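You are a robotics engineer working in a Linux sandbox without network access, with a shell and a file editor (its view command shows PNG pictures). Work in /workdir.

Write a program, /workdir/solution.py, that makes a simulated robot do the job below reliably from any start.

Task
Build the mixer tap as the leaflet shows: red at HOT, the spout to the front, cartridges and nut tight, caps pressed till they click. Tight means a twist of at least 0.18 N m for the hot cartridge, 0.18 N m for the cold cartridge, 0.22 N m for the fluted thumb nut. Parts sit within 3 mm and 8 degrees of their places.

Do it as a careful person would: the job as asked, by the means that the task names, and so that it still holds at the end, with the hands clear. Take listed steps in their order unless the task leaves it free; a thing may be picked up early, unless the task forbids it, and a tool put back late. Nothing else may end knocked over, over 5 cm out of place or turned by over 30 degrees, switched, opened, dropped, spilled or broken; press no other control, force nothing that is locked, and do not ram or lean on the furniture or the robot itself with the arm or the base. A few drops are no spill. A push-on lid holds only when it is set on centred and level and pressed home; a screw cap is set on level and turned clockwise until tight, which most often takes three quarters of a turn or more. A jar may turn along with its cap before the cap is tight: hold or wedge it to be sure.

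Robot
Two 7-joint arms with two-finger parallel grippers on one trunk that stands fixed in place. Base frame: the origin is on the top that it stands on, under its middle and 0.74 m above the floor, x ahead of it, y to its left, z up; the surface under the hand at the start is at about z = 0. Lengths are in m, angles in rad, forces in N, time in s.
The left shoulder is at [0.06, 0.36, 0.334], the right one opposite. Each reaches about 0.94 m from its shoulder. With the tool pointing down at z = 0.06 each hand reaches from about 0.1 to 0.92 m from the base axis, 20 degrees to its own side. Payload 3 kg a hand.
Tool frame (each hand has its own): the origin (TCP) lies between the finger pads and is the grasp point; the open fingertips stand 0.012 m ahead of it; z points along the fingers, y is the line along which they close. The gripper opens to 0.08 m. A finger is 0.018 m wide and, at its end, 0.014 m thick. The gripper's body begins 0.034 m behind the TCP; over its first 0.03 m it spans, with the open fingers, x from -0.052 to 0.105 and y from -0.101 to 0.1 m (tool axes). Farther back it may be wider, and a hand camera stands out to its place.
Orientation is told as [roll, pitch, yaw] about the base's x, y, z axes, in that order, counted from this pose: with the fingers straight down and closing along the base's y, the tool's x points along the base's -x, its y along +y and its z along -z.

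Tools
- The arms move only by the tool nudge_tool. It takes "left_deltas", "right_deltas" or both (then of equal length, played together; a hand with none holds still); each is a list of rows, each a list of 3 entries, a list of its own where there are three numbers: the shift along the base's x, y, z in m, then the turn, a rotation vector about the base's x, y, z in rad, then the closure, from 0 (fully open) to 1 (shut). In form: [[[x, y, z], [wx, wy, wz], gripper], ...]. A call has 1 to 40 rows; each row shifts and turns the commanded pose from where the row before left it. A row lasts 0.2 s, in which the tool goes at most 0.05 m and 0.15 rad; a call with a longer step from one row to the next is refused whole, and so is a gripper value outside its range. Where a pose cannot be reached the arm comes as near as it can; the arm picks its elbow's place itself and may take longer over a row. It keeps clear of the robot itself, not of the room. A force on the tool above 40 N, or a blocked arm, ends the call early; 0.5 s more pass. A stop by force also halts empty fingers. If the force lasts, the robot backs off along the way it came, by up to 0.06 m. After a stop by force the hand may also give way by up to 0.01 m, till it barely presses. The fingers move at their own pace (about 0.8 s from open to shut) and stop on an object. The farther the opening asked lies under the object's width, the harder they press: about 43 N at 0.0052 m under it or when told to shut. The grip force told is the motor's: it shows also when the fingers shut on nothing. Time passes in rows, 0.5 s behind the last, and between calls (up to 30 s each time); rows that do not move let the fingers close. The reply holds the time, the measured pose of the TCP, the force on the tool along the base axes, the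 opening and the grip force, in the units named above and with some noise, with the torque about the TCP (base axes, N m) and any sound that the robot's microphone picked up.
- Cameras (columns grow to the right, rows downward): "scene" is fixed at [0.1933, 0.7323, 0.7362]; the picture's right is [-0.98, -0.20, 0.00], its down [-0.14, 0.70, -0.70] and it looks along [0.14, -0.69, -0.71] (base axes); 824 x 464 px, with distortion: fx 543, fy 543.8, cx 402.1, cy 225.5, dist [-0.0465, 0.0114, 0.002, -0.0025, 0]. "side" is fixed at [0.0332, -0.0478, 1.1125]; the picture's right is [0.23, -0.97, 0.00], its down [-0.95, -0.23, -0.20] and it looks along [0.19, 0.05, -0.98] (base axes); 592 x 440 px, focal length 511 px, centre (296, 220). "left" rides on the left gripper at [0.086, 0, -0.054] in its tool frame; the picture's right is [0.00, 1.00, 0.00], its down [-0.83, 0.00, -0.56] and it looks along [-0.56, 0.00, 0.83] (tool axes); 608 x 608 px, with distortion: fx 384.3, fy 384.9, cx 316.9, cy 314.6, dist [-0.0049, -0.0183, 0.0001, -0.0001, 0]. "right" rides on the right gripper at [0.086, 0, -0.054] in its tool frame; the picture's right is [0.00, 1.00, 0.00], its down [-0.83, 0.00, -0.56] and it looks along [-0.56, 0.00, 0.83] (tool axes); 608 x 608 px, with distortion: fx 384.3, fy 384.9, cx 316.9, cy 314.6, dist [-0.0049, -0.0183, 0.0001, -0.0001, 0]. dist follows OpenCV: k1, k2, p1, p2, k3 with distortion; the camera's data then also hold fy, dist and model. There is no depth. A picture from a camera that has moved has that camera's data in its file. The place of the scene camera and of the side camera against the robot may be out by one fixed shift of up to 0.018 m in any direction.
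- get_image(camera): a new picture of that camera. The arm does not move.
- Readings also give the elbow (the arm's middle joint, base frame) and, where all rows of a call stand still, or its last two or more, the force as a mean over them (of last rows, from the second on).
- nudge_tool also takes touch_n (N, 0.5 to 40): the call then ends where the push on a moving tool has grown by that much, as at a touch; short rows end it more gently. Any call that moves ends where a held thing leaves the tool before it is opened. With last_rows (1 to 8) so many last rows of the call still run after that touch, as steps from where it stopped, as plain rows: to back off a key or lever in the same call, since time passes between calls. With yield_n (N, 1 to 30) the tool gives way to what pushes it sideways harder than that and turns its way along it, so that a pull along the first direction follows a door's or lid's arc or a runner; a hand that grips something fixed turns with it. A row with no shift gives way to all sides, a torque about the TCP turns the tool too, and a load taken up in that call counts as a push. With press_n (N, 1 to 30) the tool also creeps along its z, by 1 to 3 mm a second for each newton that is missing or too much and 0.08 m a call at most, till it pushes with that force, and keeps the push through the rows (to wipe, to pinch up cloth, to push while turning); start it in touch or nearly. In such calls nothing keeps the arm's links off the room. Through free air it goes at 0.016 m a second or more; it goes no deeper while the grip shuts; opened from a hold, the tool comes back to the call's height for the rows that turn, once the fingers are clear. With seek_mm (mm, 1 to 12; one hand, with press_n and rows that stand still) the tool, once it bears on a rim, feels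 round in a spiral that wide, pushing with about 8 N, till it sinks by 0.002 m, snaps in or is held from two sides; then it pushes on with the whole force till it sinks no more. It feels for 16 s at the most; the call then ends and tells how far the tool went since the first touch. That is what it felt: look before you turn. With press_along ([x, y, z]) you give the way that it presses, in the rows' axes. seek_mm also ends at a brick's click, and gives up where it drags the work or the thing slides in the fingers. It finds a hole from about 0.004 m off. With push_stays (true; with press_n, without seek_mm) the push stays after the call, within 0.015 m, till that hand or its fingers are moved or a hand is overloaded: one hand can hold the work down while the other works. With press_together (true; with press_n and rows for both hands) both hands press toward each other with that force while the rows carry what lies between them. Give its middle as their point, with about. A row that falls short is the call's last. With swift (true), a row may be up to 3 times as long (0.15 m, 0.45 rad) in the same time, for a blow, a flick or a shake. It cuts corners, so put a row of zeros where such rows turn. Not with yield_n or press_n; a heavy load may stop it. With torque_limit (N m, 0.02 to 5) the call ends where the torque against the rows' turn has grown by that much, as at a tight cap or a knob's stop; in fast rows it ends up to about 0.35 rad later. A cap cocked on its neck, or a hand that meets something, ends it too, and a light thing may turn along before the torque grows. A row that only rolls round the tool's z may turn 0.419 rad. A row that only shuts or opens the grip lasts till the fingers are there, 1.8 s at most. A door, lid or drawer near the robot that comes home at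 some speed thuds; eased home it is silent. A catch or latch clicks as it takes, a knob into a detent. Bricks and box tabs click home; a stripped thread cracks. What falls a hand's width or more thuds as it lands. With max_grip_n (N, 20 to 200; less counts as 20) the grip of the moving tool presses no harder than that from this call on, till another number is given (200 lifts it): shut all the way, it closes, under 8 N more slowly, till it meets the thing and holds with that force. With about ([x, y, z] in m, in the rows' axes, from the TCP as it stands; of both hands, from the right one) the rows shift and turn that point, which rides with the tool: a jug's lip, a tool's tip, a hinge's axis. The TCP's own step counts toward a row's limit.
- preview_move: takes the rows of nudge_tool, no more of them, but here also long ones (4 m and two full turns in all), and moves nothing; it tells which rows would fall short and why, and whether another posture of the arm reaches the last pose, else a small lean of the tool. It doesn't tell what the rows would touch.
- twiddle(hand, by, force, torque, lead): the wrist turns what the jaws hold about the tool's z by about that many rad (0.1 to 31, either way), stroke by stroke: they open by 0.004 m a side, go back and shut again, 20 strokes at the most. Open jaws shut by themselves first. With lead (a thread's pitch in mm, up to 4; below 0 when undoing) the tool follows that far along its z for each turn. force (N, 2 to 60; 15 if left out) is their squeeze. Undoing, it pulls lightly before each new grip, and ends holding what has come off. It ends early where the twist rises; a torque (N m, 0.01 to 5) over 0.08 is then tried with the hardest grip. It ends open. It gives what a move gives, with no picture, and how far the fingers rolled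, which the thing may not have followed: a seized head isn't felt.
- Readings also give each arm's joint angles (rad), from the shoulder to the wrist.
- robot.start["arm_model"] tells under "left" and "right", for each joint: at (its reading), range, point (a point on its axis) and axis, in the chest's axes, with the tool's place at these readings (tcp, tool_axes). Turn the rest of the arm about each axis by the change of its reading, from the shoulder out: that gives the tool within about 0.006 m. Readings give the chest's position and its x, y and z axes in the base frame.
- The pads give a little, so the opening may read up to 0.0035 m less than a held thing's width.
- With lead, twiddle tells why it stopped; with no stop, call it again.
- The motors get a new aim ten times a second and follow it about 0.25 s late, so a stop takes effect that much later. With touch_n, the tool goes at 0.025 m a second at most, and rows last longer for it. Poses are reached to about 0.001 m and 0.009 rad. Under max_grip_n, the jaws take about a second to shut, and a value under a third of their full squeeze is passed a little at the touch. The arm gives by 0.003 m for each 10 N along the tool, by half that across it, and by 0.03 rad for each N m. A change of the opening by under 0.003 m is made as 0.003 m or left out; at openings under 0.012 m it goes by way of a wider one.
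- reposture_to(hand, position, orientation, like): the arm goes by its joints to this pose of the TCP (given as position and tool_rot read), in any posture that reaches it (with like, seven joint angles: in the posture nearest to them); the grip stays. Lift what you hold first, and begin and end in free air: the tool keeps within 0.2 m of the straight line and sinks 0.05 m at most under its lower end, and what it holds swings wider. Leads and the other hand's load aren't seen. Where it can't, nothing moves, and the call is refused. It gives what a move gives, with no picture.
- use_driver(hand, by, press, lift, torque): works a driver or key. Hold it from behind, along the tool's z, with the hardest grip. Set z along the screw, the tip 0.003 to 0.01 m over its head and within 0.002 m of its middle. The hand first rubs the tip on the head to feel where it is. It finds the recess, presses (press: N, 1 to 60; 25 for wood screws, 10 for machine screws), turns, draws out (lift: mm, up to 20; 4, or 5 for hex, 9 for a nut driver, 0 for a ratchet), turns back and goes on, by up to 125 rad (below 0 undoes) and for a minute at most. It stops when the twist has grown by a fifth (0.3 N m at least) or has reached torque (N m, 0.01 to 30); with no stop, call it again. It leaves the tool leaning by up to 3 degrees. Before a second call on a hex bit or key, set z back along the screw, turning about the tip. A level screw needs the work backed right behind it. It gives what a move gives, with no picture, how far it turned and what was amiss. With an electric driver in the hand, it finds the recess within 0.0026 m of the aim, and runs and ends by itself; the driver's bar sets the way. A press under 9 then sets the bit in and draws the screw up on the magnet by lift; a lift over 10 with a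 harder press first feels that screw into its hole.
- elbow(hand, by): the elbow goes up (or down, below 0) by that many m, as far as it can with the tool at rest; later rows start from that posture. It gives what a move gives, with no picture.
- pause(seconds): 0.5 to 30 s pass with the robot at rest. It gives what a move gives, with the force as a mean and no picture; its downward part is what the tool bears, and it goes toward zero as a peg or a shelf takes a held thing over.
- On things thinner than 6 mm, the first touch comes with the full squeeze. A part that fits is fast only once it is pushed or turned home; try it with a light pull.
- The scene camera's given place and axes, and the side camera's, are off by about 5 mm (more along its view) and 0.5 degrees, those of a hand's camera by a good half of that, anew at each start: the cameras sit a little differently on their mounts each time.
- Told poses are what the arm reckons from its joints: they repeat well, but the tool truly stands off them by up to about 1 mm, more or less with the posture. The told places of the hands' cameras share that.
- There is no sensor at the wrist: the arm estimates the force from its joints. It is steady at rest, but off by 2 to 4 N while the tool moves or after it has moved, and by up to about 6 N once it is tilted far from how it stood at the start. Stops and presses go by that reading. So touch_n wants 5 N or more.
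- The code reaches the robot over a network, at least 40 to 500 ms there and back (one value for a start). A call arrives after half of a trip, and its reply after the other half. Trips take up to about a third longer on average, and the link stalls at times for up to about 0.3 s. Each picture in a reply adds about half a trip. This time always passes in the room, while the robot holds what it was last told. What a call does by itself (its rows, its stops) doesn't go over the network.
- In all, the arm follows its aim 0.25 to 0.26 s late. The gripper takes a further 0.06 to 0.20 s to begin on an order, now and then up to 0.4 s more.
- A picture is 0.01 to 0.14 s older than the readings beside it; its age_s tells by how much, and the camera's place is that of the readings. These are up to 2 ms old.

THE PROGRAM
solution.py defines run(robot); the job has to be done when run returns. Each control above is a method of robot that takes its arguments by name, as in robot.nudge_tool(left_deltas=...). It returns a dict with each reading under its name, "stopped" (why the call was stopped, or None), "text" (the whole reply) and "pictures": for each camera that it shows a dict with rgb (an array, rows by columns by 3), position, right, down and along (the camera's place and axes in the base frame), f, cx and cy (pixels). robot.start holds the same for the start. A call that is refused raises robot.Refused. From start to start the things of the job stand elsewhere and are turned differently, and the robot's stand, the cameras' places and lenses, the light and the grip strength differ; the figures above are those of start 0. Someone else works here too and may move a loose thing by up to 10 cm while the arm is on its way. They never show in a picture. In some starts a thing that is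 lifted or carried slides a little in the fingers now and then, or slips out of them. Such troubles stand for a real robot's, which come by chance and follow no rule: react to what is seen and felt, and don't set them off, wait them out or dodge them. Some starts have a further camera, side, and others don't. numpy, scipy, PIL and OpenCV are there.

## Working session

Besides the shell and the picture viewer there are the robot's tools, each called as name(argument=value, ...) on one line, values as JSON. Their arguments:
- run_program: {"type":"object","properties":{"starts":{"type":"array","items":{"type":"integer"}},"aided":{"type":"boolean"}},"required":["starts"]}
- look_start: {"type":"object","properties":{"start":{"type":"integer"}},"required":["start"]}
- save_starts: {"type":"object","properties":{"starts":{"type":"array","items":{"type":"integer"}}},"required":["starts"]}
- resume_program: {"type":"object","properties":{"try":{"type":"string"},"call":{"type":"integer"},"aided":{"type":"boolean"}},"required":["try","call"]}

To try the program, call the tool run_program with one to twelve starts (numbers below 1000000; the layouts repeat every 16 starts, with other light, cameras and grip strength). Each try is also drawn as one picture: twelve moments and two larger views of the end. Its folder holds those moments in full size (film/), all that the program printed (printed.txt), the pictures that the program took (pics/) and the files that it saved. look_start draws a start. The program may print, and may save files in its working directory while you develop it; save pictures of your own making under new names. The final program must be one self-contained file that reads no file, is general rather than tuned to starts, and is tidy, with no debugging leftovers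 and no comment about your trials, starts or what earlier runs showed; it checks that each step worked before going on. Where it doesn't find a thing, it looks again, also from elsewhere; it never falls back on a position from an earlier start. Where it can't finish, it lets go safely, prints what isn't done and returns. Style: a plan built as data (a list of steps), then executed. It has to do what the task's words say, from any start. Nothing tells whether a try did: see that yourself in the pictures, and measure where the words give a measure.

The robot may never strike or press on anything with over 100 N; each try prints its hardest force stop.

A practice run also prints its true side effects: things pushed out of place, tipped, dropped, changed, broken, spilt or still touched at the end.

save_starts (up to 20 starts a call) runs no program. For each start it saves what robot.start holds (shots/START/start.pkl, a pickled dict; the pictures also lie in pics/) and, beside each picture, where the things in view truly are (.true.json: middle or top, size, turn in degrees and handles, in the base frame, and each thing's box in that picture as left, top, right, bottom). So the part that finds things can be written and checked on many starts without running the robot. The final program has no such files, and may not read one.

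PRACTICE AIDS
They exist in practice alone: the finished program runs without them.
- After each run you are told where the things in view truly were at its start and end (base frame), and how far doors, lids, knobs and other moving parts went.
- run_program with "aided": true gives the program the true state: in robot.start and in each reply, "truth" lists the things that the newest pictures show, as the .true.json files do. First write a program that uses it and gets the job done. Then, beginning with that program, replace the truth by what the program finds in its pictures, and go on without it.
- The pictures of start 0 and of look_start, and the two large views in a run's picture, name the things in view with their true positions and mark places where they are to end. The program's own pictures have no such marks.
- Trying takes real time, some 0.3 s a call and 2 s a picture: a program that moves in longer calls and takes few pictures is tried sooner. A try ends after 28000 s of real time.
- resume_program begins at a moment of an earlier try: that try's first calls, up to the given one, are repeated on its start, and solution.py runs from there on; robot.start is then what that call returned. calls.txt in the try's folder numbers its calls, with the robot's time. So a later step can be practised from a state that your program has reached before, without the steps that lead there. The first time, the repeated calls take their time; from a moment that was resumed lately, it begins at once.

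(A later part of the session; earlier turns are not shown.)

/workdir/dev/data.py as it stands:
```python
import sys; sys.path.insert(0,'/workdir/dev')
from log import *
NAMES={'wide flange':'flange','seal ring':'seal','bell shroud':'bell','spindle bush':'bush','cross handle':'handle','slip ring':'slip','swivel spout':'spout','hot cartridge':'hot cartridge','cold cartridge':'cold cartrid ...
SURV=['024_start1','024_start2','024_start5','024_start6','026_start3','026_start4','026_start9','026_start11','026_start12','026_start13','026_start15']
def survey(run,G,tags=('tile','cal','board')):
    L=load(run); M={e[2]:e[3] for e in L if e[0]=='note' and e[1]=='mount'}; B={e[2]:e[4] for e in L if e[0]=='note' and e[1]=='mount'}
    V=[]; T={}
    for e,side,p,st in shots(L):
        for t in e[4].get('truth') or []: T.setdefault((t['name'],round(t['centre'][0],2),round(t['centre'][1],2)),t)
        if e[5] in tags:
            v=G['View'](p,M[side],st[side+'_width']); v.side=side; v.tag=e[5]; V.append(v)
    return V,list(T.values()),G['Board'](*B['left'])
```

```bash
cd /workdir && cat src/20_view* src/30_parts*
```

```text
# ---------------------------------------------------------------- pictures

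class View:
    """One picture of a hand's camera, with the camera's true place on its mount."""

    def __init__(self, picture, mount, opening):
        self.rgb = picture['rgb']
        self.opening = opening
        self.focal = float(picture['f']), float(picture.get('fy', picture['f']))
        self.centre = float(picture['cx']), float(picture['cy'])
        self.lens = [float(k) for k in picture.get('dist', [0] * 5)]
        told = np.array([picture['right'], picture['down'], picture['along']]).T
        self.told_axes = Rotation.from_matrix(told).as_matrix()
        self.told_origin = np.array(picture['position'])
        self.remount(mount)

    def remount(self, mount):
        self.origin = self.told_origin + self.told_axes @ mount[:3]
        self.axes = self.told_axes @ Rotation.from_rotvec(mount[3:]).as_matrix()

    def from_tool(self, points):
        """Points given in the tool's frame, in the base frame."""
        camera = np.array([[0, 1, 0], np.cross(CAMERA_ALONG, [0, 1, 0]), CAMERA_ALONG])
        return self.told_origin + (points - CAMERA_AT) @ (self.told_axes @ camera).T

    @cached_property
    def tones(self):
        """The colours, balanced on the white of the fingers and scaled so that a middling one is 1."""
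        tones = cv2.GaussianBlur(np.sqrt(self.rgb.astype(np.float32) / 255), (0, 0), 0.6)
        aside = self.opening / 2 + np.array([17, 19, 21]) * MM
        white = np.median(sample(tones, self.project(self.from_tool(
            grid([8 * MM], np.r_[aside, -aside], np.array([-24, -22, -20]) * MM)))), 0)
        balance = np.clip(white / max(white[1], 1e-3), 0.88, 1.08)
        return tones / (balance * np.median(tones[::4, ::4, 1])).astype(np.float32)

    @cached_property
    def slopes(self):
        return [cv2.Sobel(self.tones, cv2.CV_32F, *order, ksize=3) / 8 for order in ((1, 0), (0, 1))]

    @cached_property
    def unhidden(self):
        """1 where the picture shows the room, 0 on the fingers and along the edge."""
        mask = np.zeros(self.rgb.shape[:2], np.uint8)
        mask[3:-3, 3:-3] = 1
        for box in finger_boxes(self.opening):
            outline = self.project(self.from_tool(grid(*np.reshape(box, (3, 2)))))
            cv2.fillConvexPoly(mask, cv2.convexHull(outline.astype(np.int32)), 0)
        return mask.astype(np.float32)

    def project(self, points):
        local = (points - self.origin.astype(points.dtype)) @ self.axes.astype(points.dtype)
        depth = np.maximum(local[..., 2], 1e-3)
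        x, y = np.clip(local[..., 0] / depth, -1.3, 1.3), np.clip(local[..., 1] / depth, -1.3, 1.3)
        k1, k2, p1, p2, k3 = self.lens
        r2 = x * x + y * y
        scale = 1 + r2 * (k1 + r2 * (k2 + r2 * k3))
        u = x * scale + 2 * p1 * x * y + p2 * (r2 + 2 * x * x)
        v = y * scale + 2 * p2 * x * y + p1 * (r2 + 2 * y * y)
        return np.stack([u * self.focal[0] + self.centre[0], v * self.focal[1] + self.centre[1]], -1)

    def sees(self, points):
        return sample(self.unhidden, self.project(points)) > 0.99


def sample(image, pixels):
    """The image's values at these pixels, interpolated; 0 outside it."""
    flat = pixels.reshape(-1, 2).astype(np.float32)
    padded = np.resize(flat, (-(-len(flat) // 1024), 1024, 2))
    values = cv2.remap(image, padded, None, cv2.INTER_LINEAR)
    return values.reshape(-1, *image.shape[2:])[:len(flat)].reshape(pixels.shape[:-1] + image.shape[2:])


class Area:
    """A grid over a part of the table, on which pictures are laid out as seen from straight above."""

    def __init__(self, middle, reach, step):
        self.step = step
        xs, ys = (m + span(r, step) for m, r in zip(middle, np.broadcast_to(reach, 2)))
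        self.xy = grid(xs, ys).reshape(len(xs), len(ys), 2).astype(np.float32)

    def points(self, z):
        return np.dstack([self.xy, np.full(self.xy.shape[:2], z, np.float32)])

    def lay_out(self, view, z):
        """The view's colours on the level plane at this height, and where it shows that plane."""
        pixels = view.project(self.points(z))
        return sample(view.tones, pixels), sample(view.unhidden, pixels) > 0.99

    def value_at(self, values, xy):
        return sample(values, ((xy - self.xy[0, 0]) / self.step)[..., ::-1])

    def peaks(self, values, apart, count):
        """The highest local maxima above 0, as pairs of a value and a place."""
        found = np.argwhere((values == maximum_filter(values, int(apart / self.step))) & (values > 0))
        found = found[np.argsort(-values[tuple(found.T)])[:count]]
        return [(float(values[i, j]), self.xy[i, j].astype(float)) for i, j in found]


def red(tones):
    return tones[..., 0] - np.maximum(tones[..., 1], tones[..., 2])


def blue(tones):
    return tones[..., 2] - np.maximum(tones[..., 0], tones[..., 1])


def pale(tones):
    return 2 * np.minimum(tones[..., 0], tones[..., 2]) - tones[..., 1]


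def dark(tones):
    return -np.maximum(tones[..., 0], tones[..., 1])


def brown(tones):
    return np.minimum(2 * (tones[..., 0] - tones[..., 1]), 2 * (tones[..., 1] - tones[..., 2]))


# ---------------------------------------------------------------- the board

@dataclass(frozen=True)
class Board:
    xy: np.ndarray
    yaw: float

    def place(self, local):
        return np.asarray(local) @ turn(UP, self.yaw).T + point(self.xy, 0)

    def seat(self, name):
        return self.place(point(SEATS[name], 0))[:2]


def spot_board(view, near):
    """The board by its red and its blue label, or None."""
    area = Area(near, 0.45, 1.5 * MM)
    tones, _ = area.lay_out(view, LABEL_AT[2])
    reds, blues = (cv2.blur(np.clip(tint(tones), 0, None), (7, 7)) for tint in (red, blue))
    along = LABEL_AT[1] + np.linspace(-0.75, 0.75, 9)[:, None] * LABEL_HALF[1]
    best, board = 0.06, None
    for _, hot in area.peaks(cv2.blur(reds, (17, 17)), 0.03, 10):
        for _, cold in area.peaks(cv2.blur(blues, (17, 17)), 0.03, 6):
            if abs(norm(hot - cold) - 2 * LABEL_AT[1]) < 0.025:
                way, middle = (hot - cold) / norm(hot - cold), (hot + cold) / 2
                score = min(np.sort(area.value_at(reds, middle + along * way))[2] / 2,
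                            np.sort(area.value_at(blues, middle - along * way))[2])
                if score > best:
                    yaw = bearing(way) - np.pi / 2
                    best, board = score, Board(middle - LABEL_AT[0] * heading(yaw), yaw)
    return board


def label_outline(side):
    """Points along the edges of a label, and the outward direction at each."""
    points, outward = [], []
    for across, count in ((0, 14), (1, 6)):
        for sign in (-1, 1):
            edge = np.zeros((count, 3))
            edge[:, across] = sign
            outward.append(edge.copy())
            edge[:, 1 - across] = np.linspace(-0.8, 0.8, count)
            points.append(edge * [*LABEL_HALF, 0] + np.multiply(LABEL_AT, [1, side, 1]))
    return np.vstack(points), np.vstack(outward)


def label_edges(view, board, side, window):
    """Where a label's edges show near their expected place: points, pixels and edge normals."""
    points, outward = label_outline(side)
    pixels = view.project(board.place(points))
    ahead = view.project(board.place(points + 0.1 * MM * np.cross(UP, outward))) - pixels
    normals = ahead[:, ::-1] * [-1, 1] / norm(ahead, axis=1)[:, None]
    normals *= np.sign(np.sum(normals * (view.project(board.place(points + MM * outward)) - pixels), 1))[:, None]
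    steps = span(window + 1, 0.25)
    tones = sample(view.tones, pixels[:, None] + normals[:, None] * steps[:, None])
    tint = tones[..., 0] - tones[..., 1] if side > 0 else tones[..., 2] - tones[..., 0]
    fall = tint[:, :-8] - tint[:, 8:]
    near_peak = abs(np.arange(fall.shape[1]) - fall.argmax(1)[:, None]) < 8
    weights = np.clip(fall - 0.6 * fall.max(1)[:, None], 0, None) * near_peak
    offsets = weights @ steps[4:-4] / (weights.sum(1) + 1e-9)
    good = (fall.max(1) > 0.07) & (abs(offsets) < window - 0.3) & view.sees(board.place(points))
    good &= good.mean() > 0.6
    return points[good], (pixels + normals * offsets[:, None])[good], normals[good]


def fit_mount_and_board(views, board):
    """The camera's true place on its hand and the board's place, from the labels in several views."""
    usual = np.array([5 * MM] * 3 + [0.006] * 3)
    state = np.r_[np.zeros(6), board.xy, board.yaw]

    def misfit(trial):
        misses = [trial[:6] / usual]
        for view, points, pixels, normals in edges:
            view.remount(trial[:6])
            misses.append(np.sum((view.project(Board(trial[6:8], trial[8]).place(points)) - pixels) * normals, 1))
        return np.concatenate(misses)

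    for window in (14, 14, 10, 6, 4, 2.5, 2):
        for view in views:
            view.remount(state[:6])
        edges = [(view, *label_edges(view, Board(state[6:8], state[8]), side, window))
                 for view in views for side in (1, -1)]
        fit = least_squares(misfit, state, loss='soft_l1', f_scale=max(0.3, window / 8), x_scale=MM)
        state = fit.x
    if len(fit.fun) < 200 or np.median(abs(fit.fun)) > 0.5:
        raise Trouble('the labels on the board do not show clearly')
    for view in views:
        view.remount(state[:6])
    return state[:6], Board(state[6:8], state[8])


def recentre_board(view, board):
    """The board, shifted to where one close view shows its labels."""
    def misfit(shift):
        moved = Board(board.xy + shift, board.yaw)
        return np.r_[np.sum((view.project(moved.place(points)) - pixels) * normals, 1), shift / MM]

    points, pixels, normals = map(np.vstack, zip(*(label_edges(view, board, side, 4) for side in (1, -1))))
    if len(points) < 25:
        return board
    return Board(board.xy + least_squares(misfit, np.zeros(2), loss='soft_l1', f_scale=0.3, x_scale=MM).x, board.yaw)


# ---------------------------------------------------------------- the parts

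@dataclass(frozen=True, eq=False)
class Kind:
    """A kind of part. Lengths are in mm, heights count from its foot, and limbs run along its x."""
    name: str
    count: int
    radius: float
    height: float
    tint: Callable      # the colour in which its upper face stands out
    face: float         # the height of that face
    bands: tuple        # pairs of radii: one on the face, one off it
    rims: tuple         # radius and height of its sharp round edges
    tips: float         # the height to which the fingertips come down on it
    width: float        # what the jaws read on it
    racked: float = 0   # the height of its foot where it comes on a rack
    limbs: int = 0      # how many stand out round it, evenly spaced
    limb: tuple = ()    # distance, height and radius along one of them
    flats: int = 0      # how many flats it has for the jaws
    squash: float = 0   # for a soft part, how much under its width the jaws are closed

    def limb_points(self, aside, lift):
        """Points along every limb, moved by these shares of its radius, and the way that each limb runs."""
        path = np.array(self.limb, float)
        along = np.linspace(path[0, 0], path[-1, 0], 24 // self.limbs)
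        height, radius = (np.interp(along, path[:, 0], path[:, i]) for i in (1, 2))
        points = np.c_[along, aside * radius, height + lift * radius] * MM
        ways = np.gradient(points, axis=0)
        turns = turn(UP, np.arange(self.limbs) * 2 * np.pi / self.limbs)
        return [np.vstack(v @ turns.swapaxes(1, 2)) for v in (points, ways / norm(ways, axis=1)[:, None])]

    def footprint(self, yaw):
        """Points round the ground that it covers."""
        points = [self.radius * MM * np.c_[heading(np.arange(6) * np.pi / 3), np.zeros(6)]]
        if self.limbs:
            points.append(self.limb_points(0, 0)[0][2::3] * [1.2, 1.2, 0])
        return np.vstack(points) @ turn(UP, yaw).T


def cartridge(name, tint):
    return Kind(name, 1, 14.5, 56.5, tint, 30, ((8.5, 18),), ((4, 55.4), (12, 30.2)), 14, 24, racked=6, flats=6)


def cap(name, tint):
    return Kind(name, 1, 11, 12, tint, 10, ((8, 14.5), (1, 14.5)), ((11, 10),), 0, 20.7)


KINDS = {kind.name: kind for kind in (
    Kind('spout', 1, 18, 32, pale, 31.5, ((13, 6), (15.5, 21)), ((9.4, 30.6), (18, 30.6), (10.6, 32)), 22, 35.7,
         limbs=1, limb=((22, 14.5, 7.5), (45, 17, 7.5), (72, 36, 7.5), (95, 38, 7.5))),
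    Kind('handle', 2, 15, 14, pale, 13, ((10.5, 5.5),), ((8, 13), (13.6, 12), (12, 14)), 0, 30,
         limbs=4, limb=((16.5, 7, 3.7), (20.5, 7, 3.7), (23.5, 7, 5), (26, 7, 5))),
    cartridge('hot cartridge', red),
    cartridge('cold cartridge', blue),
    Kind('flange', 2, 26, 10, pale, 9.5, ((18, 13), (22, 27.5)), ((15.6, 9.7), (24.6, 9.2)), 0, 49.8),
    Kind('slip ring', 2, 17, 5, pale, 5, ((12.5, 6), (14.5, 20)), ((9.4, 4.4), (17, 4.8)), 0, 32.5, racked=24),
    Kind('seal', 2, 15.2, 5.5, dark, 4, ((13.3, 5.5), (13.3, 18.5)), ((15.2, 2.5), (11.6, 3.6)), 0.5, 29.4,
         racked=24, squash=1),
    Kind('bell', 2, 20.5, 43, pale, 42, ((7.5, 2), (14.5, 22)), ((4.8, 43), (19.2, 40), (16, 43)), 29, 39.3),
    Kind('bush', 2, 7.5, 12.5, pale, 12, ((6, 2), (6, 10.5)), ((4.4, 12), (7.5, 12)), 0, 14.1),
    cap('red cap', red),
    cap('blue cap', blue),
    Kind('nut', 1, 17, 20.5, pale, 15, ((11, 20), (2, 20)), ((16.5, 13.5), (12.8, 17.5)), 5, 33))}


@dataclass(eq=False)
class Part:
    kind: Kind
    foot: np.ndarray
    yaw: float = 0.0
    score: float = 0.0

    def posts(self):
        kind, z = self.kind, self.foot[2]
        if kind.flats:
            return [post(self.foot, kind.radius * MM, z + kind.face * MM), post(self.foot, 4.5 * MM, z + kind.height * MM)]
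        posts = [post(self.foot, kind.radius * MM, z + kind.height * MM)]
        for i in range(kind.limbs):
            way = MM * heading(self.yaw + i * 2 * np.pi / kind.limbs)
            for (start, _, _), (end, height, radius) in zip(kind.limb, kind.limb[1:]):
                end += 15 * (end > 90)
                posts.append(post(self.foot[:2] + start * way, radius * MM, z + (height + radius) * MM,
                                  self.foot[:2] + end * way))
        return posts


@dataclass(eq=False)
class Rack:
    xy: np.ndarray
    yaw: float

    def posts(self):
        along, across = heading(self.yaw), heading(self.yaw + np.pi / 2)
        posts = [post(self.xy + aside * across - 0.068 * along, 0.009, RACK_TOP, self.xy + aside * across + 0.068 * along)
                 for aside in (-0.016, 0, 0.016)]
        return posts + [post(self.xy + end * along, 0.0125, 0.024) for end in (-0.054, 0.054)]

    def holds(self, xy):
        return min(norm(self.xy + place * heading(self.yaw) - xy[:2]) for place in (-0.054, 0, 0.054)) < 0.012


# ---------------------------------------------------------------- finding things

def steepness(view, points):
    """The weight of a view at these points: the more, the more steeply it looks down on them."""
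    rays = points - view.origin.astype(points.dtype)
    return (rays[..., 2] ** 2 / np.sum(rays ** 2, -1)) ** 3


def contrast(kind, on, off):
    """How well points on a part stand out from points off it, from -1 to 1."""
    return np.clip((on - off) / (0.3 if kind.tint is red else 0.15), -1, 1)


def face_map(views, area, kind, foot):
    """For each place in the area, how much it looks like this kind's face; and whether any view shows it."""
    z, (rows, columns) = foot + kind.face * MM, area.xy.shape[:2]
    margin = int(np.max(kind.bands) * MM / area.step) + 1
    ways = heading(np.arange(16) * np.pi / 8 + 0.1) * MM / area.step
    total, weight = 0, 0
    for view in views:
        tones, seen = area.lay_out(view, z)
        values = np.pad(kind.tint(tones), margin)

        def ring(radius):
            return [values[i:i + rows, j:j + columns] for i, j in np.rint(margin + ways * radius).astype(int)]

        score = np.min([sum(contrast(kind, *pair) for pair in zip(ring(on), ring(off))) for on, off in kind.bands], 0)
        share = cv2.erode(seen.astype(np.uint8), np.ones((2 * margin - 3,) * 2)) * steepness(view, area.points(z))
        total, weight = total + share * score / len(ways), weight + share
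    return total / (weight + 0.01), weight > 0.1


def limb_fit(views, kind, foot):
    """The turn at which limbs show best round a face, and how well they show."""
    yaws = np.arange(0, 2 * np.pi / kind.limbs, 0.02)
    turns = turn(UP, yaws).swapaxes(1, 2)
    middle, left, right = (kind.limb_points(aside, lift)[0] @ turns + foot for aside, lift in ((0, 0.5), (2, 0), (-2, 0)))
    total, weight = 0, 0
    for view in views:
        on, *off = (kind.tint(sample(view.tones, view.project(points))) for points in (middle, left, right))
        share = (view.sees(left) & view.sees(right)) * steepness(view, middle)
        total, weight = total + np.sum(share * contrast(kind, on, np.maximum(*off)), 1), weight + share.sum(1)
    scores = total / (weight + 0.5)
    near_best = np.clip(scores - 0.8 * scores.max(), 0, None)
    return np.angle(near_best @ np.exp(1j * kind.limbs * yaws)) / kind.limbs, scores.max()


def spindle_shows(views, kind, foot):
    """How well a brass spindle shows over the middle of a coloured face."""
    tip = foot + UP * (kind.height - 2) * MM
    collar = foot + np.c_[8.5 * heading(np.arange(8) * np.pi / 4), np.full(8, kind.face)] * MM
    scores = [np.median(contrast(kind, *(kind.tint(sample(view.tones, view.project(p))) for p in (collar, tip))))
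              + np.clip(brown(sample(view.tones, view.project(tip))) / 0.1, -1, 0)
              for view in views if view.sees(tip)]
    return np.median(scores) if scores else 0.0


def candidates(views, area, kind, foot, allowed=True):
    """Places in the area that look like an upright part of this kind with its foot at that height."""
    scores, _ = face_map(views, area, kind, foot)
    parts = []
    for score, xy in area.peaks(scores * allowed, 0.02, 40):
        if score > 0.55:
            part = Part(kind, point(xy, foot), score=score)
            if kind.limbs:
                part.yaw, shown = limb_fit(views, kind, part.foot)
                part.score = min(score, shown + 0.3)
            if kind.flats:
                part.score = min(score, spindle_shows(views, kind, part.foot) + 0.3)
            parts.append(part)
    return sorted(parts, key=lambda part: -part.score)


def blend(views, area, z, tint):
    """One tint on a level plane, from all views together."""
    total, weight = 0, 1e-9
    for view in views:
        tones, seen = area.lay_out(view, z)
        share = seen * steepness(view, area.points(z))
        total, weight = total + share * tint(tones), weight + share
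    return total / weight


def find_racks(views, area, allowed):
    """The wooden racks, as oblongs of brown."""
    wood = np.where(allowed, np.clip(blend(views, area, RACK_TOP, brown) / 0.1, 0, 1), 0).astype(np.float32)
    offsets = span(0.09, area.step)
    yaws = np.arange(0, np.pi, np.pi / 60)
    scores = []
    for yaw in yaws:
        along, across = abs(grid(offsets, offsets) @ heading(np.array([yaw, yaw + np.pi / 2])).T).T
        inside, near = (along < 0.075) & (across < 0.024), (along < 0.085) & (across < 0.034)
        edge = inside & ((along > 0.07) | (across > 0.015))
        kernel = edge / edge.sum() - (near & ~inside) / (near & ~inside).sum()
        scores.append(cv2.filter2D(wood, -1, kernel.reshape(len(offsets), -1)))
    best = np.argmax(scores, 0).astype(np.float32)
    return [Rack(xy, yaws[int(round(float(area.value_at(best, xy))))])
            for score, xy in area.peaks(np.max(scores, 0), 0.09, 2) if score > 0.55]


def find_leaflet(views, board):
    """The two ends of the foot of the leaflet, which stands behind the board; None where it doesn't show."""
    area = Area(board.xy + [0.25, 0], (0.17, 0.55), 2 * MM)
    paleness = blend(views, area, 0.0, lambda tones: tones[..., 0] + pale(tones))
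    paper = (paleness > np.median(paleness[:40]) + 0.6).astype(np.uint8)
    paper = cv2.morphologyEx(paper, cv2.MORPH_CLOSE, np.ones((5, 5)))
    count, labels, stats, _ = cv2.connectedComponentsWithStats(paper)
    if count < 2 or stats[1:, cv2.CC_STAT_AREA].max() < 3000:
        return None
    paper = labels == 1 + stats[1:, cv2.CC_STAT_AREA].argmax()
    columns = np.flatnonzero(paper.any(0))
    x, y = area.xy[paper.argmax(0)[columns], columns].T
    half = len(x) // 3
    slope = np.median((x[half:] - x[:-half]) / (y[half:] - y[:-half]))
    offset = np.median(x - slope * y)
    on_foot = y[x - slope * y - offset < 0.008]
    return np.array([[offset + slope * end, end] for end in (on_foot.min(), on_foot.max())], float)
```

```bash
cd /workdir && cat src/35_edges* src/40_room* src/50_arm*
```

```text
# ---------------------------------------------------------------- measuring closely

def outline(kind, feet, axes, origin):
    """Points on the edges of a part, for many poses, as seen from the origin; and the way each edge runs."""
    ring = np.c_[heading(np.arange(40) * np.pi / 20), np.zeros(40)]
    back = axes.swapaxes(-1, -2)
    points = np.vstack([MM * (radius * ring + height * UP) for radius, height in kind.rims]) @ back + feet[:, None]
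    ways = np.broadcast_to(np.tile(np.cross(UP, ring), (len(kind.rims), 1)) @ back, points.shape)
    if kind.limbs:
        core, along = kind.limb_points(0, 0)
        radius = norm(kind.limb_points(1, 0)[0] - core, axis=1)[:, None]
        core = core @ back + feet[:, None]
        along = np.broadcast_to(along @ back, core.shape)
        aside = np.cross(along, core - origin)
        aside *= radius / norm(aside, axis=-1, keepdims=True)
        points, ways = np.hstack([points, core + aside, core - aside]), np.hstack([ways, along, along])
    return points, ways


def edge_fit(view, kind, feet, axes):
    """For many poses of a part, how sharply the picture shows edges where the part has them."""
    points, ways = outline(kind, feet, axes, view.origin)
    pixels = view.project(points)
    along = view.project(points + 0.1 * MM * ways) - pixels
    along /= norm(along, axis=-1, keepdims=True) + 1e-9
    across = sample(view.slopes[0], pixels) * along[..., 1:] - sample(view.slopes[1], pixels) * along[..., :1]
    seen = sample(view.unhidden, pixels)
    return np.sum(seen * np.sqrt(norm(across, axis=-1)), -1) / (0.9 * seen.sum(-1) + 0.1 * seen.shape[-1])


def search(score, reaches, steps):
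    """The offsets at which a score is highest, first on a grid and then ever more finely; and that score."""
    offsets, steps = grid(*map(span, reaches, steps)), np.array(steps, float)
    for _ in range(5):
        scores = np.concatenate([score(some) for some in np.array_split(offsets, len(offsets) // 1000 + 1)])
        best, steps = offsets[scores.argmax()], steps / 2
        offsets = best + grid(*map(span, 2 * steps * (np.array(reaches) > 0), steps))
    return best, float(scores.max())


def refine(view, part, aside=0.0, height=0.0, yaw=0.0):
    """An upright part, moved and turned by up to so much to where its edges show best."""
    def score(offsets):
        return edge_fit(view, part.kind, part.foot + offsets[:, :3], turn(UP, part.yaw + offsets[:, 3]))

    reaches = [aside, aside, height, yaw * bool(part.kind.limbs)]
    best, sharpness = search(score, reaches, [0.5 * MM, 0.5 * MM, 0.7 * MM, 0.03])
    return Part(part.kind, part.foot + best[:3], part.yaw + best[3], sharpness)


def face_shows(view, part):
    """How well the upper face of a part stands out where it is taken to be, from -1 to 1."""
    kind, ring = part.kind, np.c_[heading(np.arange(24) * np.pi / 12), np.zeros(24)]
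    on, off = np.moveaxis(part.foot + MM * (np.multiply.outer(kind.bands, ring) + kind.face * UP), 1, 0)
    seen = view.sees(on) & view.sees(off)
    scores = contrast(kind, *(kind.tint(sample(view.tones, view.project(points))) for points in (on, off)))
    return float(np.min(np.sum(scores * seen, 1) / (seen.sum(1) + 1)))


# ---------------------------------------------------------------- keeping clear

def finger_boxes(opening):
    """Boxes (x, x, y, y, z, z in the tool frame) that enclose the two fingers."""
    sections = ((9, 14, -10, 12), (11, 24, -20, -10), (12, 34, -34, -20))
    return [(-half * MM, half * MM, *sorted((side * opening / 2, side * (opening / 2 + thick * MM))),
             back * MM, front * MM) for side in (1, -1) for half, thick, back, front in sections]


HAND_BOXES = MM * np.array([
    (-21, 21, -101, 101, -50, -34), (-30, 30, -101, 101, -100, -48), (-52, -20, -30, 30, -110, -55),
    (70, 106, -25, 25, -95, -38), (20, 80, -12, 12, -110, -60), (-46, 46, -46, 46, -165, -100)])


def box_surface(box, spacing):
    lines = [np.linspace(low, high, int(np.ceil((high - low) / spacing)) + 1) for low, high in np.reshape(box, (3, 2))]
    points = grid(*lines)
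    return points[np.any((points == points[0]) | (points == points[-1]), 1)]


@lru_cache(None)
def hand_surface(opening, spacing):
    """Points on the outside of the hand, in the tool frame."""
    boxes = [(box, 0.7 * spacing) for box in finger_boxes(opening)] + [(HAND_BOXES[0], spacing)]
    boxes += [(box, 1.6 * spacing) for box in HAND_BOXES[1:]]
    return np.vstack([box_surface(*box) for box in boxes])


def post(xy, radius, top, end=None):
    """An upright solid on the table, round or drawn out to a second point, as one row of numbers."""
    return [*xy[:2], *(xy if end is None else end)[:2], radius, top]


def gap_to_posts(points, posts):
    """The least distance between points (..., n, 3) and solids (m, 6); below 0 where they overlap."""
    if not len(posts):
        return np.ones(points.shape[:-2])
    posts = np.asarray(posts)
    way = posts[:, 2:4] - posts[:, :2]
    dx, dy = points[..., :1] - posts[:, 0], points[..., 1:2] - posts[:, 1]
    share = np.clip((dx * way[:, 0] + dy * way[:, 1]) / (np.sum(way ** 2, 1) + 1e-12), 0, 1)
    aside = np.hypot(dx - share * way[:, 0], dy - share * way[:, 1]) - posts[:, 4]
    above = points[..., 2:] - posts[:, 5]
    return np.where((aside > 0) & (above > 0), np.hypot(aside, above), np.maximum(aside, above)).min((-1, -2))


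def trunk_posts(shoulders):
    """The parts of the robot that stand fixed on the table: the pole, its mount and the arms' feet."""
    posts = [post((-0.01, 0), 0.035, 2.0), post((-0.04, 0), 0.05, 0.1, (0.002, 0))]
    for x, y, _ in shoulders:
        posts += [post((x, y), 0.075, 0.3), post((x, y), 0.09, 0.125), post((x, y), 0.1, 0.07, (x - 0.1, y))]
    return posts


@dataclass
class Room:
    """What is known of the table and of everything on it."""
    sides: tuple
    leaflet: np.ndarray
    shoulders: list = field(default_factory=list)
    board: Board = None
    parts: list = field(default_factory=list)
    racks: list = field(default_factory=list)
    fitted: dict = field(default_factory=dict)
    mirages: list = field(default_factory=list)

    def settle_round(self, board):
        self.board = board
        self.sides = (min(board.xy[1] - 0.7, -0.5), max(board.xy[1] + 0.7, 0.5))
        self.leaflet = board.xy + [[0.13, -0.6], [0.13, 0.6]]

    def posts(self, without=()):
        things = self.parts + self.racks + list(self.fitted.values())
        posts = [solid for thing in things if thing not in without for solid in thing.posts()]
        if self.board:
            for x, radius, top, y in ((-44, 11, 14, 128), (44, 11, 14, 128), (0, 45, 14, 92), (0, 30, 24, 84)):
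                start, end = self.board.place(MM * np.array([[x, y, 0], [x, -y, 0]]))
                posts.append(post(start, radius * MM, top * MM, end))
            posts += [post(self.board.seat(seat), radius * MM, top * MM)
                      for seat, steps in SEAT_PROFILES.items() for radius, top in steps]
        return posts

    def gap_to_furniture(self, points):
        """The least distance of points from the walls and from the leaflet on its stand."""
        x, y, z = np.moveaxis(points, -1, 0)
        walls = np.minimum(np.minimum(y - self.sides[0], self.sides[1] - y), 0.83 - x)
        length = norm(self.leaflet[1] - self.leaflet[0])
        way, (dx, dy) = (self.leaflet[1] - self.leaflet[0]) / length, np.moveaxis(points[..., :2] - self.leaflet[0], -1, 0)
        along, before = dx * way[0] + dy * way[1], dy * way[0] - dx * way[1]
        face = (before - 0.004) * np.sin(LEAFLET_SLOPE) + z * np.cos(LEAFLET_SLOPE)
        beside = np.maximum(-along, along - length) - 0.01
        return np.minimum(walls, np.maximum(np.maximum(face, beside), z - LEAFLET_TOP)).min(-1)

    def gap(self, points, without=()):
        posts = np.reshape(self.posts(without), (-1, 6))
        low, high = (f(points.reshape(-1, 3), 0) for f in (np.min, np.max))
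        near = np.all((posts[:, :2] > low[:2] - 0.3) & (posts[:, :2] < high[:2] + 0.3), 1) & (posts[:, 5] > low[2] - 0.04)
        return np.minimum(np.minimum(gap_to_posts(points, posts[near]), self.gap_to_furniture(points)), 0.04)

    def open_table(self, area):
        """Where in an area the bare table lies, off the board, the leaflet and the robot."""
        points = area.points(0.0)[..., None, :]
        on_board = abs((points[..., 0, :] - point(self.board.xy, 0)) @ turn(UP, self.board.yaw))[..., :2] < BOARD_HALF
        return (~on_board.all(-1) & (self.gap_to_furniture(points) > 0) & (points[..., 0, 0] > -0.03)
                & (gap_to_posts(points, trunk_posts(self.shoulders)) > -0.01))

    def take_stock(self, views, area, wanted):
        """Replaces what is known of the loose things in an area by what the views show there."""
        coarse = Area(area.xy.mean((0, 1)), np.ptp(area.xy, (0, 1)) / 2, 3 * MM)
        covered = face_map(views, coarse, KINDS['flange'], 0.0)[1].astype(np.float32)
        self.parts = [part for part in self.parts if coarse.value_at(covered, part.foot[:2]) < 0.5]
        racks = find_racks(views, coarse, self.open_table(coarse))
        if len(racks) < 2:
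            racks += [old for old in self.racks if coarse.value_at(covered, old.xy) < 0.5
                      and all(norm(old.xy - new.xy) > 0.12 for new in racks)]
        self.racks = racks
        allowed, found = self.open_table(area), []
        for kind in wanted:
            found += candidates(views, area, kind, 0.0, allowed)
            if kind.racked:
                found += [part for part in candidates(views, area, kind, kind.racked * MM, allowed)
                          if any(rack.holds(part.foot) for rack in racks)]
        for part in sorted(found, key=self.likelihood, reverse=True):
            taken = any(norm((part.foot - other.foot)[:2]) < (part.kind.radius + other.kind.radius - 5) * MM
                        for other in self.parts + [seen for seen in self.mirages if seen.kind is part.kind])
            if self.likelihood(part) > 0.72 and not taken and len(self.of_kind(part.kind)) < wanted[part.kind]:
                part.yaw += sum(rack.yaw for rack in racks if rack.holds(part.foot))
                self.parts.append(part)

    def likelihood(self, part):
        """A find's score, weighed by where it lies and by how much of the part was checked."""
        on_rack = gap_to_posts(part.foot[None] * [1, 1, 0], [s for rack in self.racks for s in rack.posts()]) < 0
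        if part.foot[2] > 0:
            return part.score + 0.15
        return 0.0 if on_rack else part.score + 0.12 * bool(part.kind.limbs) - 0.1 * bool(part.kind.racked)

    def of_kind(self, kind):
        return [part for part in self.parts if part.kind is kind]


# ---------------------------------------------------------------- the arms

class Link:
    """The robot, with its latest readings and the sounds it has heard."""

    def __init__(self, robot):
        self.robot = robot
        self.readings = robot.start
        self.sounds = []

    def call(self, name, **arguments):
        try:
            reply = getattr(self.robot, name)(**arguments)
        except self.robot.Refused as refusal:
            raise Trouble(f'{name} was refused: {refusal}') from refusal
        if 'left_position' in reply:
            self.readings = reply
            self.sounds += [line for line in reply['text'].splitlines() if line.startswith('heard')]
        return reply


class Arm:
    """One arm: where it is told to be, what it holds, and its moves."""

    def __init__(self, link, room, side):
        start = link.robot.start
        self.link, self.room, self.side = link, room, side
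        self.chain = Chain(start['arm_model'][side], np.array(start['chest position']), start['chest axes'])
        self.other = None
        self.mount = np.zeros(6)
        self.board = None
        self.hold = None
        self.rests = {}
        self.opening = FULL_OPENING
        self.take_measured_pose()

    def read(self, name):
        return np.array(self.link.readings[f'{self.side}_{name}'])

    def measured_axes(self):
        return Rotation.from_euler('xyz', self.read('tool_rot')).as_matrix() @ FINGERS_DOWN

    def take_measured_pose(self):
        _, lean, yaw = self.read('tool_rot')
        self.pose = Pose(self.read('position'), yaw, lean)
        self.axes = self.measured_axes()

    def bearing_to(self, xy):
        return bearing(xy[:2] - self.chain.shoulder[:2])

    # -- what is clear

    def gap_to_robot(self, hand, links, other_joints):
        """The least distance from the fixed parts of the robot, its shoulders and its other arm."""
        trunk = trunk_posts(self.room.shoulders)
        tcp, axes, _, _ = self.other.chain.forward(other_joints)
        others = np.vstack([self.other.chain.links(other_joints),
                            tcp + np.array([[0, 0.05, -0.05], [0, -0.05, -0.05]]) @ axes.T])
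        return np.min([
            gap_to_posts(hand, trunk),
            gap_to_posts(links[..., 6:, :], trunk[:2]) - LINK_RADIUS,
            norm(hand[..., None, :] - links[..., None, :5, :], axis=-1).min((-1, -2)) - LINK_RADIUS,
            norm(hand[..., None, :] - others, axis=-1).min((-1, -2)) - LINK_RADIUS - 0.025,
            norm(links[..., None, :] - others, axis=-1).min((-1, -2)) - 2 * LINK_RADIUS - 0.025], 0)

    def gaps(self, joints, other_joints=None):
        """For each posture, how far the arm and its load keep from the room and from the robot."""
        tcp, axes, _, _ = self.chain.forward(joints)
        surface = np.vstack([hand_surface(0.06, 0.022)] + ([self.hold.surface()] if self.hold else []))
        hand = surface @ axes.swapaxes(-1, -2) + tcp[..., None, :]
        links = self.chain.links(joints)
        room = np.min([self.room.gap(hand), hand[..., 2].min(-1),
                       self.room.gap_to_furniture(links[..., 3:, :]) - LINK_RADIUS], 0)
        return room, self.gap_to_robot(hand, links, self.other.read('joint angles') if other_joints is None else other_joints)

    def posture(self, pose):
        """The easiest posture with the elbow up that reaches a pose, and its strain; (None, inf) without one."""
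        joints = self.chain.inverse(pose)
        if len(joints):
            links = self.chain.links(joints)
            free = (links[:, 7, 2] > 0.38) & (abs(joints[:, 2]) < 0.8) & (abs(joints[:, 4]) < 1.5)
            free &= self.room.gap_to_furniture(links[:, 3:]) > LINK_RADIUS + 0.01
            strain = np.where(free, self.chain.strain(joints), np.inf)
            if strain.min() < 6:
                return joints[strain.argmin()], strain.min()
        return None, np.inf

    # -- straight moves

    def row(self, shift=(0, 0, 0), spin=(0, 0, 0)):
        return [[float(v) for v in shift], [float(v) for v in spin], float(1 - self.opening / FULL_OPENING)]

    def rows(self, start, axes, goal, step):
        shift, spin = goal.at - start, Rotation.from_matrix(goal.axes @ axes.T).as_rotvec()
        count = int(max(1, np.ceil(norm(shift) / step), np.ceil(norm(spin) / 0.14)))
        return [self.row(shift / count, spin / count)] * count

    def nudge(self, rows, **options):
        return self.move('nudge_tool', **{f'{self.side}_deltas': rows}, **options)

    def move(self, name, **arguments):
        """Makes one call that moves this arm, and notes where a stop has left it."""
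        reply = self.link.call(name, **arguments)
        if 'now the measured one' in reply['text']:
            self.take_measured_pose()
        if self.hold and self.read('width') < 0.6 * self.hold.kind.width * MM:
            self.take_measured_pose()
            raise Dropped(f'the {self.hold.kind.name} slipped out of the {self.side} hand')
        return reply

    def can_glide(self, *poses):
        starts = [(self.pose.at, self.axes)] + [(pose.at, pose.axes) for pose in poses]
        rows = [row for start, goal in zip(starts, poses) for row in self.rows(*start, goal, 0.02)]
        return 'fall short' not in self.link.call('preview_move', **{f'{self.side}_deltas': rows[:40]})['text']

    def glide(self, goal, step=0.04, **options):
        """Goes to a pose in a straight line. False where a touch or a limit ended the move early."""
        start = self.pose
        way = goal.at - start.at
        rows = self.rows(start.at, self.axes, goal, max(step, norm(way) / 39))
        reply = self.nudge(rows, **options)
        if "on the row's line" in reply['text']:
            share = (self.read('position') - start.at) @ way / (way @ way)
            self.pose = Pose(start.at + share * way, start.yaw + share * wrap(goal.yaw - start.yaw),
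                             start.lean + share * (goal.lean - start.lean))
        elif reply['stopped'] or 'out of reach' in reply['text']:
            self.take_measured_pose()
            return False
        else:
            self.pose = goal
        self.axes = self.pose.axes
        return self.pose is goal

    def feel_down(self, goal, force=6, step=3 * MM):
        """Goes gently to a pose until it touches something. True where it got there."""
        return self.glide(goal, step, touch_n=force)

    def set_opening(self, opening):
        if opening != self.opening:
            self.opening = opening
            self.nudge([self.row()])

    # -- moves through free air

    def routes(self, goal):
        """Lists of poses that end at the goal, the more direct ones first."""
        here = self.pose
        middle = Pose((here.at + goal.at) / 2, here.yaw + wrap(goal.yaw - here.yaw) / 2, (here.lean + goal.lean) / 2)
        yield [goal]
        for rise in (0.03, 0.1):
            yield [middle.moved(rise * UP), goal]
        outward = self.bearing_to(middle.at)
        ahead = Pose(point(self.chain.shoulder[:2] + 0.42 * heading(outward), 0.32), outward)
        high_here, high_goal = (pose.level(max(pose.at[2], 0.32)) for pose in (here, goal))
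        yield from ([ahead, goal], [high_here, high_goal, goal], [high_here, ahead, goal], [ahead, high_goal, goal],
                    [high_here, ahead, high_goal, goal], [self.rest_pose(), goal])

    def checked(self, route):
        """The postures along a route if it is clear all the way, else None."""
        postures = [self.read('joint angles')] + [self.posture(pose)[0] for pose in route]
        if any(joints is None for joints in postures):
            return None
        for start, end in zip(postures, postures[1:]):
            for gap, wanted in zip(self.gaps(np.linspace(start, end, 25)), (0.015, 0.025)):
                if gap.min() < min(wanted, gap[0] - MM, gap[-1] - MM):
                    return None
        return postures[1:]

    def travel(self, goal):
        """Goes through free air to a pose, by the first route that is clear and that the arm accepts."""
        for attempt in range(4):
            for route in list(self.routes(goal))[attempt:]:
                postures = self.checked(route)
                if postures and all(self.swing(*leg) for leg in zip(route, postures)):
                    return
                if postures:
                    break
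        raise Trouble(f'the {self.side} arm finds no clear way')

    def swing(self, pose, joints):
        """Goes to a pose by the joints, or in a straight line where the arm refuses that. False without a move."""
        try:
            reply = self.move('reposture_to', hand=self.side, position=pose.at.tolist(), like=joints.tolist(),
                              orientation=[0.0, float(pose.lean), float(wrap(pose.yaw))])
        except Dropped:
            raise
        except Trouble:
            near = abs(joints - self.read('joint angles')).max() < 1.2
            return near and self.can_glide(pose) and self.glide(pose)
        if reply['stopped']:
            raise Trouble(f'the {self.side} arm was stopped on its way')
        self.pose, self.axes = pose, pose.axes
        return True

    def rest_pose(self):
        """High up, and turned away from the other arm as far as there is room."""
        shoulder = self.chain.shoulder
        room = min(abs(side - shoulder[1]) for side in self.room.sides if side * shoulder[1] > 0)
        yaw = np.sign(shoulder[1]) * np.arcsin(np.clip((room - 0.2) / 0.38, 0, 0.7))
        return Pose(shoulder + point(0.38 * heading(yaw), 0.32), yaw)

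    def resting_joints(self):
        pose = self.rest_pose()
        if pose.yaw not in self.rests:
            self.rests[pose.yaw] = self.posture(pose)[0]
        return self.rests[pose.yaw]

    def rest(self):
        if norm(self.pose.at - self.rest_pose().at) > 0.02:
            self.travel(self.rest_pose())

    # -- looking

    def look(self):
        picture = self.link.call('get_image', camera=self.side)['pictures'][self.side]
        return View(picture, self.mount, float(self.read('width')))

    def viewpoint(self, target, distance, turns, leans):
        """The easiest of these attitudes from which the camera can be aimed at a point, or None."""
        best, least = None, np.inf
        for rank, (yaw, lean) in enumerate(grid(self.bearing_to(target) + np.array(turns), leans)):
            if 0.15 * rank < least:
                pose = Pose(target - attitude(yaw, lean) @ (CAMERA_AT + distance * CAMERA_ALONG), yaw, lean)
                joints, strain = self.posture(pose)
                if strain + 0.15 * rank < least and min(self.gaps(joints)) > 0.025:
                    best, least = pose, strain + 0.15 * rank
        return best

    def look_at(self, target, distance, yaw=0.0, leans=(0.5, 0.35, 0.65, 0.8, 0.2, 0.95)):
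        """A list with one view of a point, or an empty one where the camera cannot be brought there."""
        self.other.rest()
        pose = self.viewpoint(target, distance, yaw + np.array([0, -0.3, 0.3, -0.7, 0.7]), leans)
        if pose is None:
            return []
        try:
            self.travel(pose)
        except Trouble:
            return []
        return [self.look()]
```

```bash
cd /workdir && cat src/60_grasp* ; cat src/80_plan*; cat dev/spy.py dev/show.py dev/log.py
```

```text
# ---------------------------------------------------------------- choosing how to take and to set down

@dataclass(frozen=True)
class Hold:
    """How a part sits between the jaws."""
    kind: Kind
    foot: np.ndarray    # in the tool frame
    lean: float         # the lean of the tool at which the part is upright
    twist: float        # the part's yaw less the tool's

    def pose(self, foot, yaw):
        """The pose of the tool that has the part upright at this place with this yaw."""
        return Pose(foot - attitude(yaw - self.twist, self.lean) @ self.foot, yaw - self.twist, self.lean)

    def surface(self):
        """Points on the part's underside, in the tool frame."""
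        return self.kind.footprint(self.twist) @ attitude(0, self.lean) + self.foot

    def openings(self):
        return [2 * (self.kind.radius + clear) * MM for clear in (10, 4)]


def holds(part):
    """The ways to take a part, the upright ones first."""
    kind = part.kind
    if kind.limbs > 1:
        twists = (np.arange(kind.limbs) + 0.5) * 2 * np.pi / kind.limbs
    else:
        twists = np.linspace(0, 2 * np.pi, kind.flats or 24, endpoint=False)
    for lean in LEANS:
        sine, cosine = np.sin(lean), np.cos(lean)
        tips = max(kind.tips, 1.8 - part.foot[2] / MM)
        tcp = MM * np.array([max(0, 12 * sine - 9 * cosine), 0, tips + 12 * cosine + 9 * sine])
        yield from (Hold(kind, -tcp @ attitude(0, lean), lean, twist) for twist in twists)


@dataclass(frozen=True)
class Approach:
    """A way down to a pose: the arm, the pose, the place in free air from which it comes, and the jaws' opening."""
    arm: Arm
    pose: Pose
    gate: Pose
    opening: float
    cost: float


def approach(arm, pose, openings, without=(), above=0.0):
    """The way straight down to a pose from at least that far above it, or None where there is none."""
    for penalty, opening in enumerate(openings):
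        gap = arm.room.gap(hand_surface(round(opening, 3), 6 * MM) @ pose.axes.T + pose.at, without)
        if gap > 3 * MM:
            break
    joints, strain = arm.posture(pose) if gap > 0.8 * MM else (None, 0)
    if joints is None:
        return None
    resting = arm.other.resting_joints()
    robot_gap = arm.gaps(joints, resting)[1]
    for out in (0, 0.04, 0.08) if robot_gap > -0.01 else ():
        gate = pose.level(max(TRAVEL_HEIGHT, pose.at[2] + above)).moved(point(out * heading(arm.bearing_to(pose.at)), 0))
        high, high_strain = arm.posture(gate)
        if high is not None and abs(high - joints).max() < 1 and min(arm.gaps(high, resting)) > 0.018:
            tight = np.clip(1 - gap / 0.006, 0, 1) + 3 * np.clip(1 - robot_gap / 0.03, 0, 2)
            return Approach(arm, pose, gate, opening, (strain + high_strain) / 2 + tight + 0.3 * penalty + 10 * out)
    return None


@dataclass(frozen=True)
class Goal:
    """Where a part is to go. Heights are those of its foot."""
    spot: Callable      # its place on the table or the board, as a given arm finds it
    entry: float        # the top of what it has to pass over
    caught: float       # the highest at which it may be let go
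    home: float
    yaws: np.ndarray
    push: float = 0     # the force that it needs to stay

    def foot(self, arm, z):
        return point(self.spot(arm), z)


def cheapest(approaches):
    return min(filter(None, approaches), key=lambda found: found.cost, default=None)


def delivery(arm, hold, goal, refused=()):
    """The best way to bring a held part to its goal, as low as the hand can go; or None."""
    for z in np.linspace(goal.home, goal.caught - 0.7 * MM, 4):
        poses = [hold.pose(goal.foot(arm, z), yaw) for yaw in goal.yaws]
        best = cheapest(approach(arm, pose, hold.openings()[1:], above=goal.entry + 0.025 - z)
                        for pose in poses if not like_any(arm, pose, refused))
        if best:
            return replace(best, cost=best.cost + 0.3 * (z - goal.home) / (goal.caught - goal.home))
    return None


def like_any(arm, pose, refused):
    return any(old.arm is arm and norm(old.pose.at - pose.at) < 0.02 and abs(old.pose.lean - pose.lean) < 0.1
               and abs(wrap(old.pose.yaw - pose.yaw)) < 0.4 for old in refused)


def choose_grasp(arms, part, goal, refused):
    """The best approach and hold by which a part can be taken and, if there is a goal, brought to it."""
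    @lru_cache(None)
    def delivery_cost(arm, lean, twist):
        found = delivery(arm, replace(hold, twist=twist), goal, refused) if goal else Approach(arm, None, None, 0, 0)
        return found.cost if found else np.inf

    best, least = (None, None), np.inf
    period = part.kind.limbs and 2 * np.pi / part.kind.limbs
    for hold in holds(part):
        for switching, arm in enumerate(arms):
            cost = 2.5 * hold.lean + 0.4 * switching
            pose = hold.pose(part.foot, part.yaw)
            if cost < least and not like_any(arm, pose, refused):
                found = approach(arm, pose, hold.openings(), [] if part.kind.limbs else [part])
                if found and cost + found.cost < least:
                    cost += found.cost + delivery_cost(arm, hold.lean, round(wrap(hold.twist, period), 3) if period else 0)
                    if cost < least:
                        best, least = (found, hold), cost
    return best


def find_in_hand(view, arm, reach, tilt):
    """The hold as a view shows it, after a slide of up to that reach and a tip of up to that angle between the pads."""
    hold, tcp, tool = arm.hold, view.from_tool(np.zeros(3)), view.from_tool(np.eye(3)).T
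    tool = tool - tcp[:, None]

    def placed(offsets):
        tips = turn([0, 1, 0], -offsets[:, 3])
        upright = attitude(0, hold.lean).T
        feet = apply(tips, hold.foot) + offsets[:, :3] @ upright.T
        return feet, tips @ upright @ turn(UP, hold.twist + offsets[:, 4])

    def score(offsets):
        feet, axes = placed(offsets)
        return edge_fit(view, hold.kind, feet @ tool.T + tcp, tool @ axes)

    best, sharpness = search(score, [reach[0], reach[1], reach[2], tilt, reach[3] * bool(hold.kind.limbs)],
                             [0.5 * MM, 0.5 * MM, 0.5 * MM, 0.05, 0.04])
    return Hold(hold.kind, placed(best[None])[0][0], hold.lean + best[3], hold.twist + best[4]), sharpness


SIDES = ('hot', 'cold')
PLAN = [
    Survey(),
    *(Fit('flange', seat, entry=50.4, caught=29, home=24) for seat in SIDES),
    *(Fit('seal', seat, entry=50.4, caught=48.8, home=46) for seat in SIDES),
    *(step for seat in SIDES for step in (
        Fit(f'{seat} cartridge', seat, entry=51, caught=47.5, home=45),
        Tighten(seat, grip=27, home=41, pitch=1.5, torque=0.32))),
    *(Fit('bell', seat, entry=97.7, caught=39, home=34) for seat in SIDES),
    *(Fit('bush', seat, entry=97.7, caught=84, home=77) for seat in SIDES),
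    *(step for seat in SIDES for step in (
        Fit('handle', seat, entry=97.7, caught=87.8, home=85, push=14, yaw=0),
        Press(seat, opening=13, home=77.4))),
    *(step for seat, colour in zip(SIDES, ('red', 'blue')) for step in (
        Fit(f'{colour} cap', seat, entry=97.7, caught=95, home=93, push=10),
        Press(seat, opening=0, home=91.7, click=True))),
    Fit('slip ring', 'middle', entry=93.6, caught=72, home=40),
    Fit('spout', 'middle', entry=93.6, caught=52, home=45, yaw=np.pi + 0.04),
    Fit('slip ring', 'middle', entry=93.6, caught=80.8, home=77),
    Fit('nut', 'middle', entry=93.6, caught=91.2, home=88.9),
    Tighten('middle', grip=17, home=82, pitch=1.25, torque=0.38)]


def carry_out(job, step):
    """Does a step, again after each trouble. False where it could not be done."""
    job.refused.clear()
    troubled = False
    for _ in range(8):
        try:
            if troubled:
                job.recover()
            step.do(job)
            return True
        except Trouble as trouble:
            print(f'While trying to {step}: {trouble}.')
            note(job, 'trouble', str(step), str(trouble))
            troubled = True
    return False


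def run(robot):
    robot = Spy(robot)
    job = Job(robot)
    for number, step in enumerate(PLAN):
        note(job, 'step', str(step))
        if not carry_out(job, step):
            print('Not done: ' + '; '.join(map(str, PLAN[number:])) + '.')
            break
    else:
        print('The tap is built.')
    for arm in job.arms:
        arm.rest()
    print('t', job.link.readings['time_s'])
    robot.close()
import pickle as _pk, time as _time
def _plain(x):
    if hasattr(x, '__dataclass_fields__'):
        return x.name if isinstance(x, Kind) else {k: _plain(getattr(x, k)) for k in x.__dataclass_fields__}
    if isinstance(x, (list, tuple)): return [_plain(v) for v in x]
    return x.copy() if isinstance(x, np.ndarray) else x
def note(job, *a): job.link.robot.note(*_plain(a))
def tag(job, t): job.link.robot.tag = t
class Spy:
    def __init__(s, robot):
        s.r = robot; s.start = robot.start; s.Refused = robot.Refused; s.tag = ''; s.n = 0; s.last = robot.start
        s.f = open('log.pkl', 'wb'); s.t0 = _time.time()
        _pk.dump(('start', {k: v for k, v in robot.start.items() if k != 'pictures'}), s.f)
    def note(s, *a): _pk.dump(('note', *a), s.f); s.f.flush()
    def close(s): s.f.flush(); print('real', round(_time.time() - s.t0), 'cpu', round(_time.process_time()))
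    def __getattr__(s, name):
        def call(**kw):
            s.n += 1
            try: r = getattr(s.r, name)(**kw)
            except s.Refused as e:
                _pk.dump(('refused', s.n, name, kw, str(e)), s.f); raise
            d = dict(r)
            if d.get('pictures'):
                d['pictures'] = {c: {**p, 'rgb': cv2.imencode('.jpg', p['rgb'][:, :, ::-1], [cv2.IMWRITE_JPEG_QUALITY, 98, cv2.IMWRITE_JPEG_SAMPLING_FACTOR, cv2.IMWRITE_JPEG_SAMPLING_FACTOR_444])[1]} for c, p in d['pictures'].items()}
            if 'left_position' in r: s.last = r
            _pk.dump(('call', s.n, name, kw, d, s.tag, _time.time() - s.t0), s.f); s.f.flush()
            return r
        return call


import sys; sys.path.insert(0,'/workdir/dev')
from data import *
def brief(run,a=0,b=10**9,calls=True):
    L=load(run); n=0
    for e in L[1:]:
        if e[0] in('call','refused'): n=e[1]
        if not a<=n<=b: continue
        if e[0]=='note': print('   NOTE',*[np.round(x,4) if isinstance(x,(float,np.ndarray)) else x for x in e[1:]])
        elif e[0]=='refused': print(n,'REFUSED',e[2],e[4][:150])
        elif calls:
            r=e[4]; kw=e[3]; side=kw.get('hand') or kw.get('camera') or ('left' if 'left_deltas' in kw else 'right')
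            extra=[l[:110] for l in r['text'].split('\n') if l.startswith(('stopped','heard','the ','fingers','left hand','right hand'))]
            opts={k:v for k,v in kw.items() if k in('touch_n','press_n','seek_mm')}
            if 'left_position' in r: print(n,f"{r['time_s']:.0f}s",e[2][:5],side[0],e[5],opts or '',(np.array(r[side+'_position'])*1000).round(1).tolist(),r[side+'_tool_rot'],'F',r[side+'_force'],'w',r[side+'_width'],r[side+'_grip_force'],*extra)
            else: print(n,e[2],side[0],e[5],*extra)
if __name__=='__main__': brief(sys.argv[1],*map(int,sys.argv[2:]))
import pickle,glob,numpy as np,cv2,os
np.set_printoptions(precision=3,suppress=True,linewidth=170)
def load(run):
    out=[]
    with open(glob.glob(f'/workdir/runs/{run}*/log.pkl')[0] if '/' not in run else run+'/log.pkl','rb') as f:
        while True:
            try: out.append(pickle.load(f))
            except Exception: break
    return out
def pic(e):
    p=dict(list(e[4]['pictures'].values())[0]); p['rgb']=np.ascontiguousarray(cv2.imdecode(p['rgb'],1)[:,:,::-1]); return p
def shots(L,tag=None):
    "(entry, side, picture, state) for each picture"
    last=L[0][1]; out=[]
    for e in L:
        if e[0]!='call': continue
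        if 'left_position' in e[4]: last=e[4]
        if e[2]=='get_image' and (tag is None or e[5].startswith(tag)): out.append((e,e[3]['camera'],pic(e),last))
    return out
def code(*parts):
    G={}
    for f in sorted(glob.glob('/workdir/src/*.py')): exec(compile(open(f).read(),f,'exec'),G)
    return G
```

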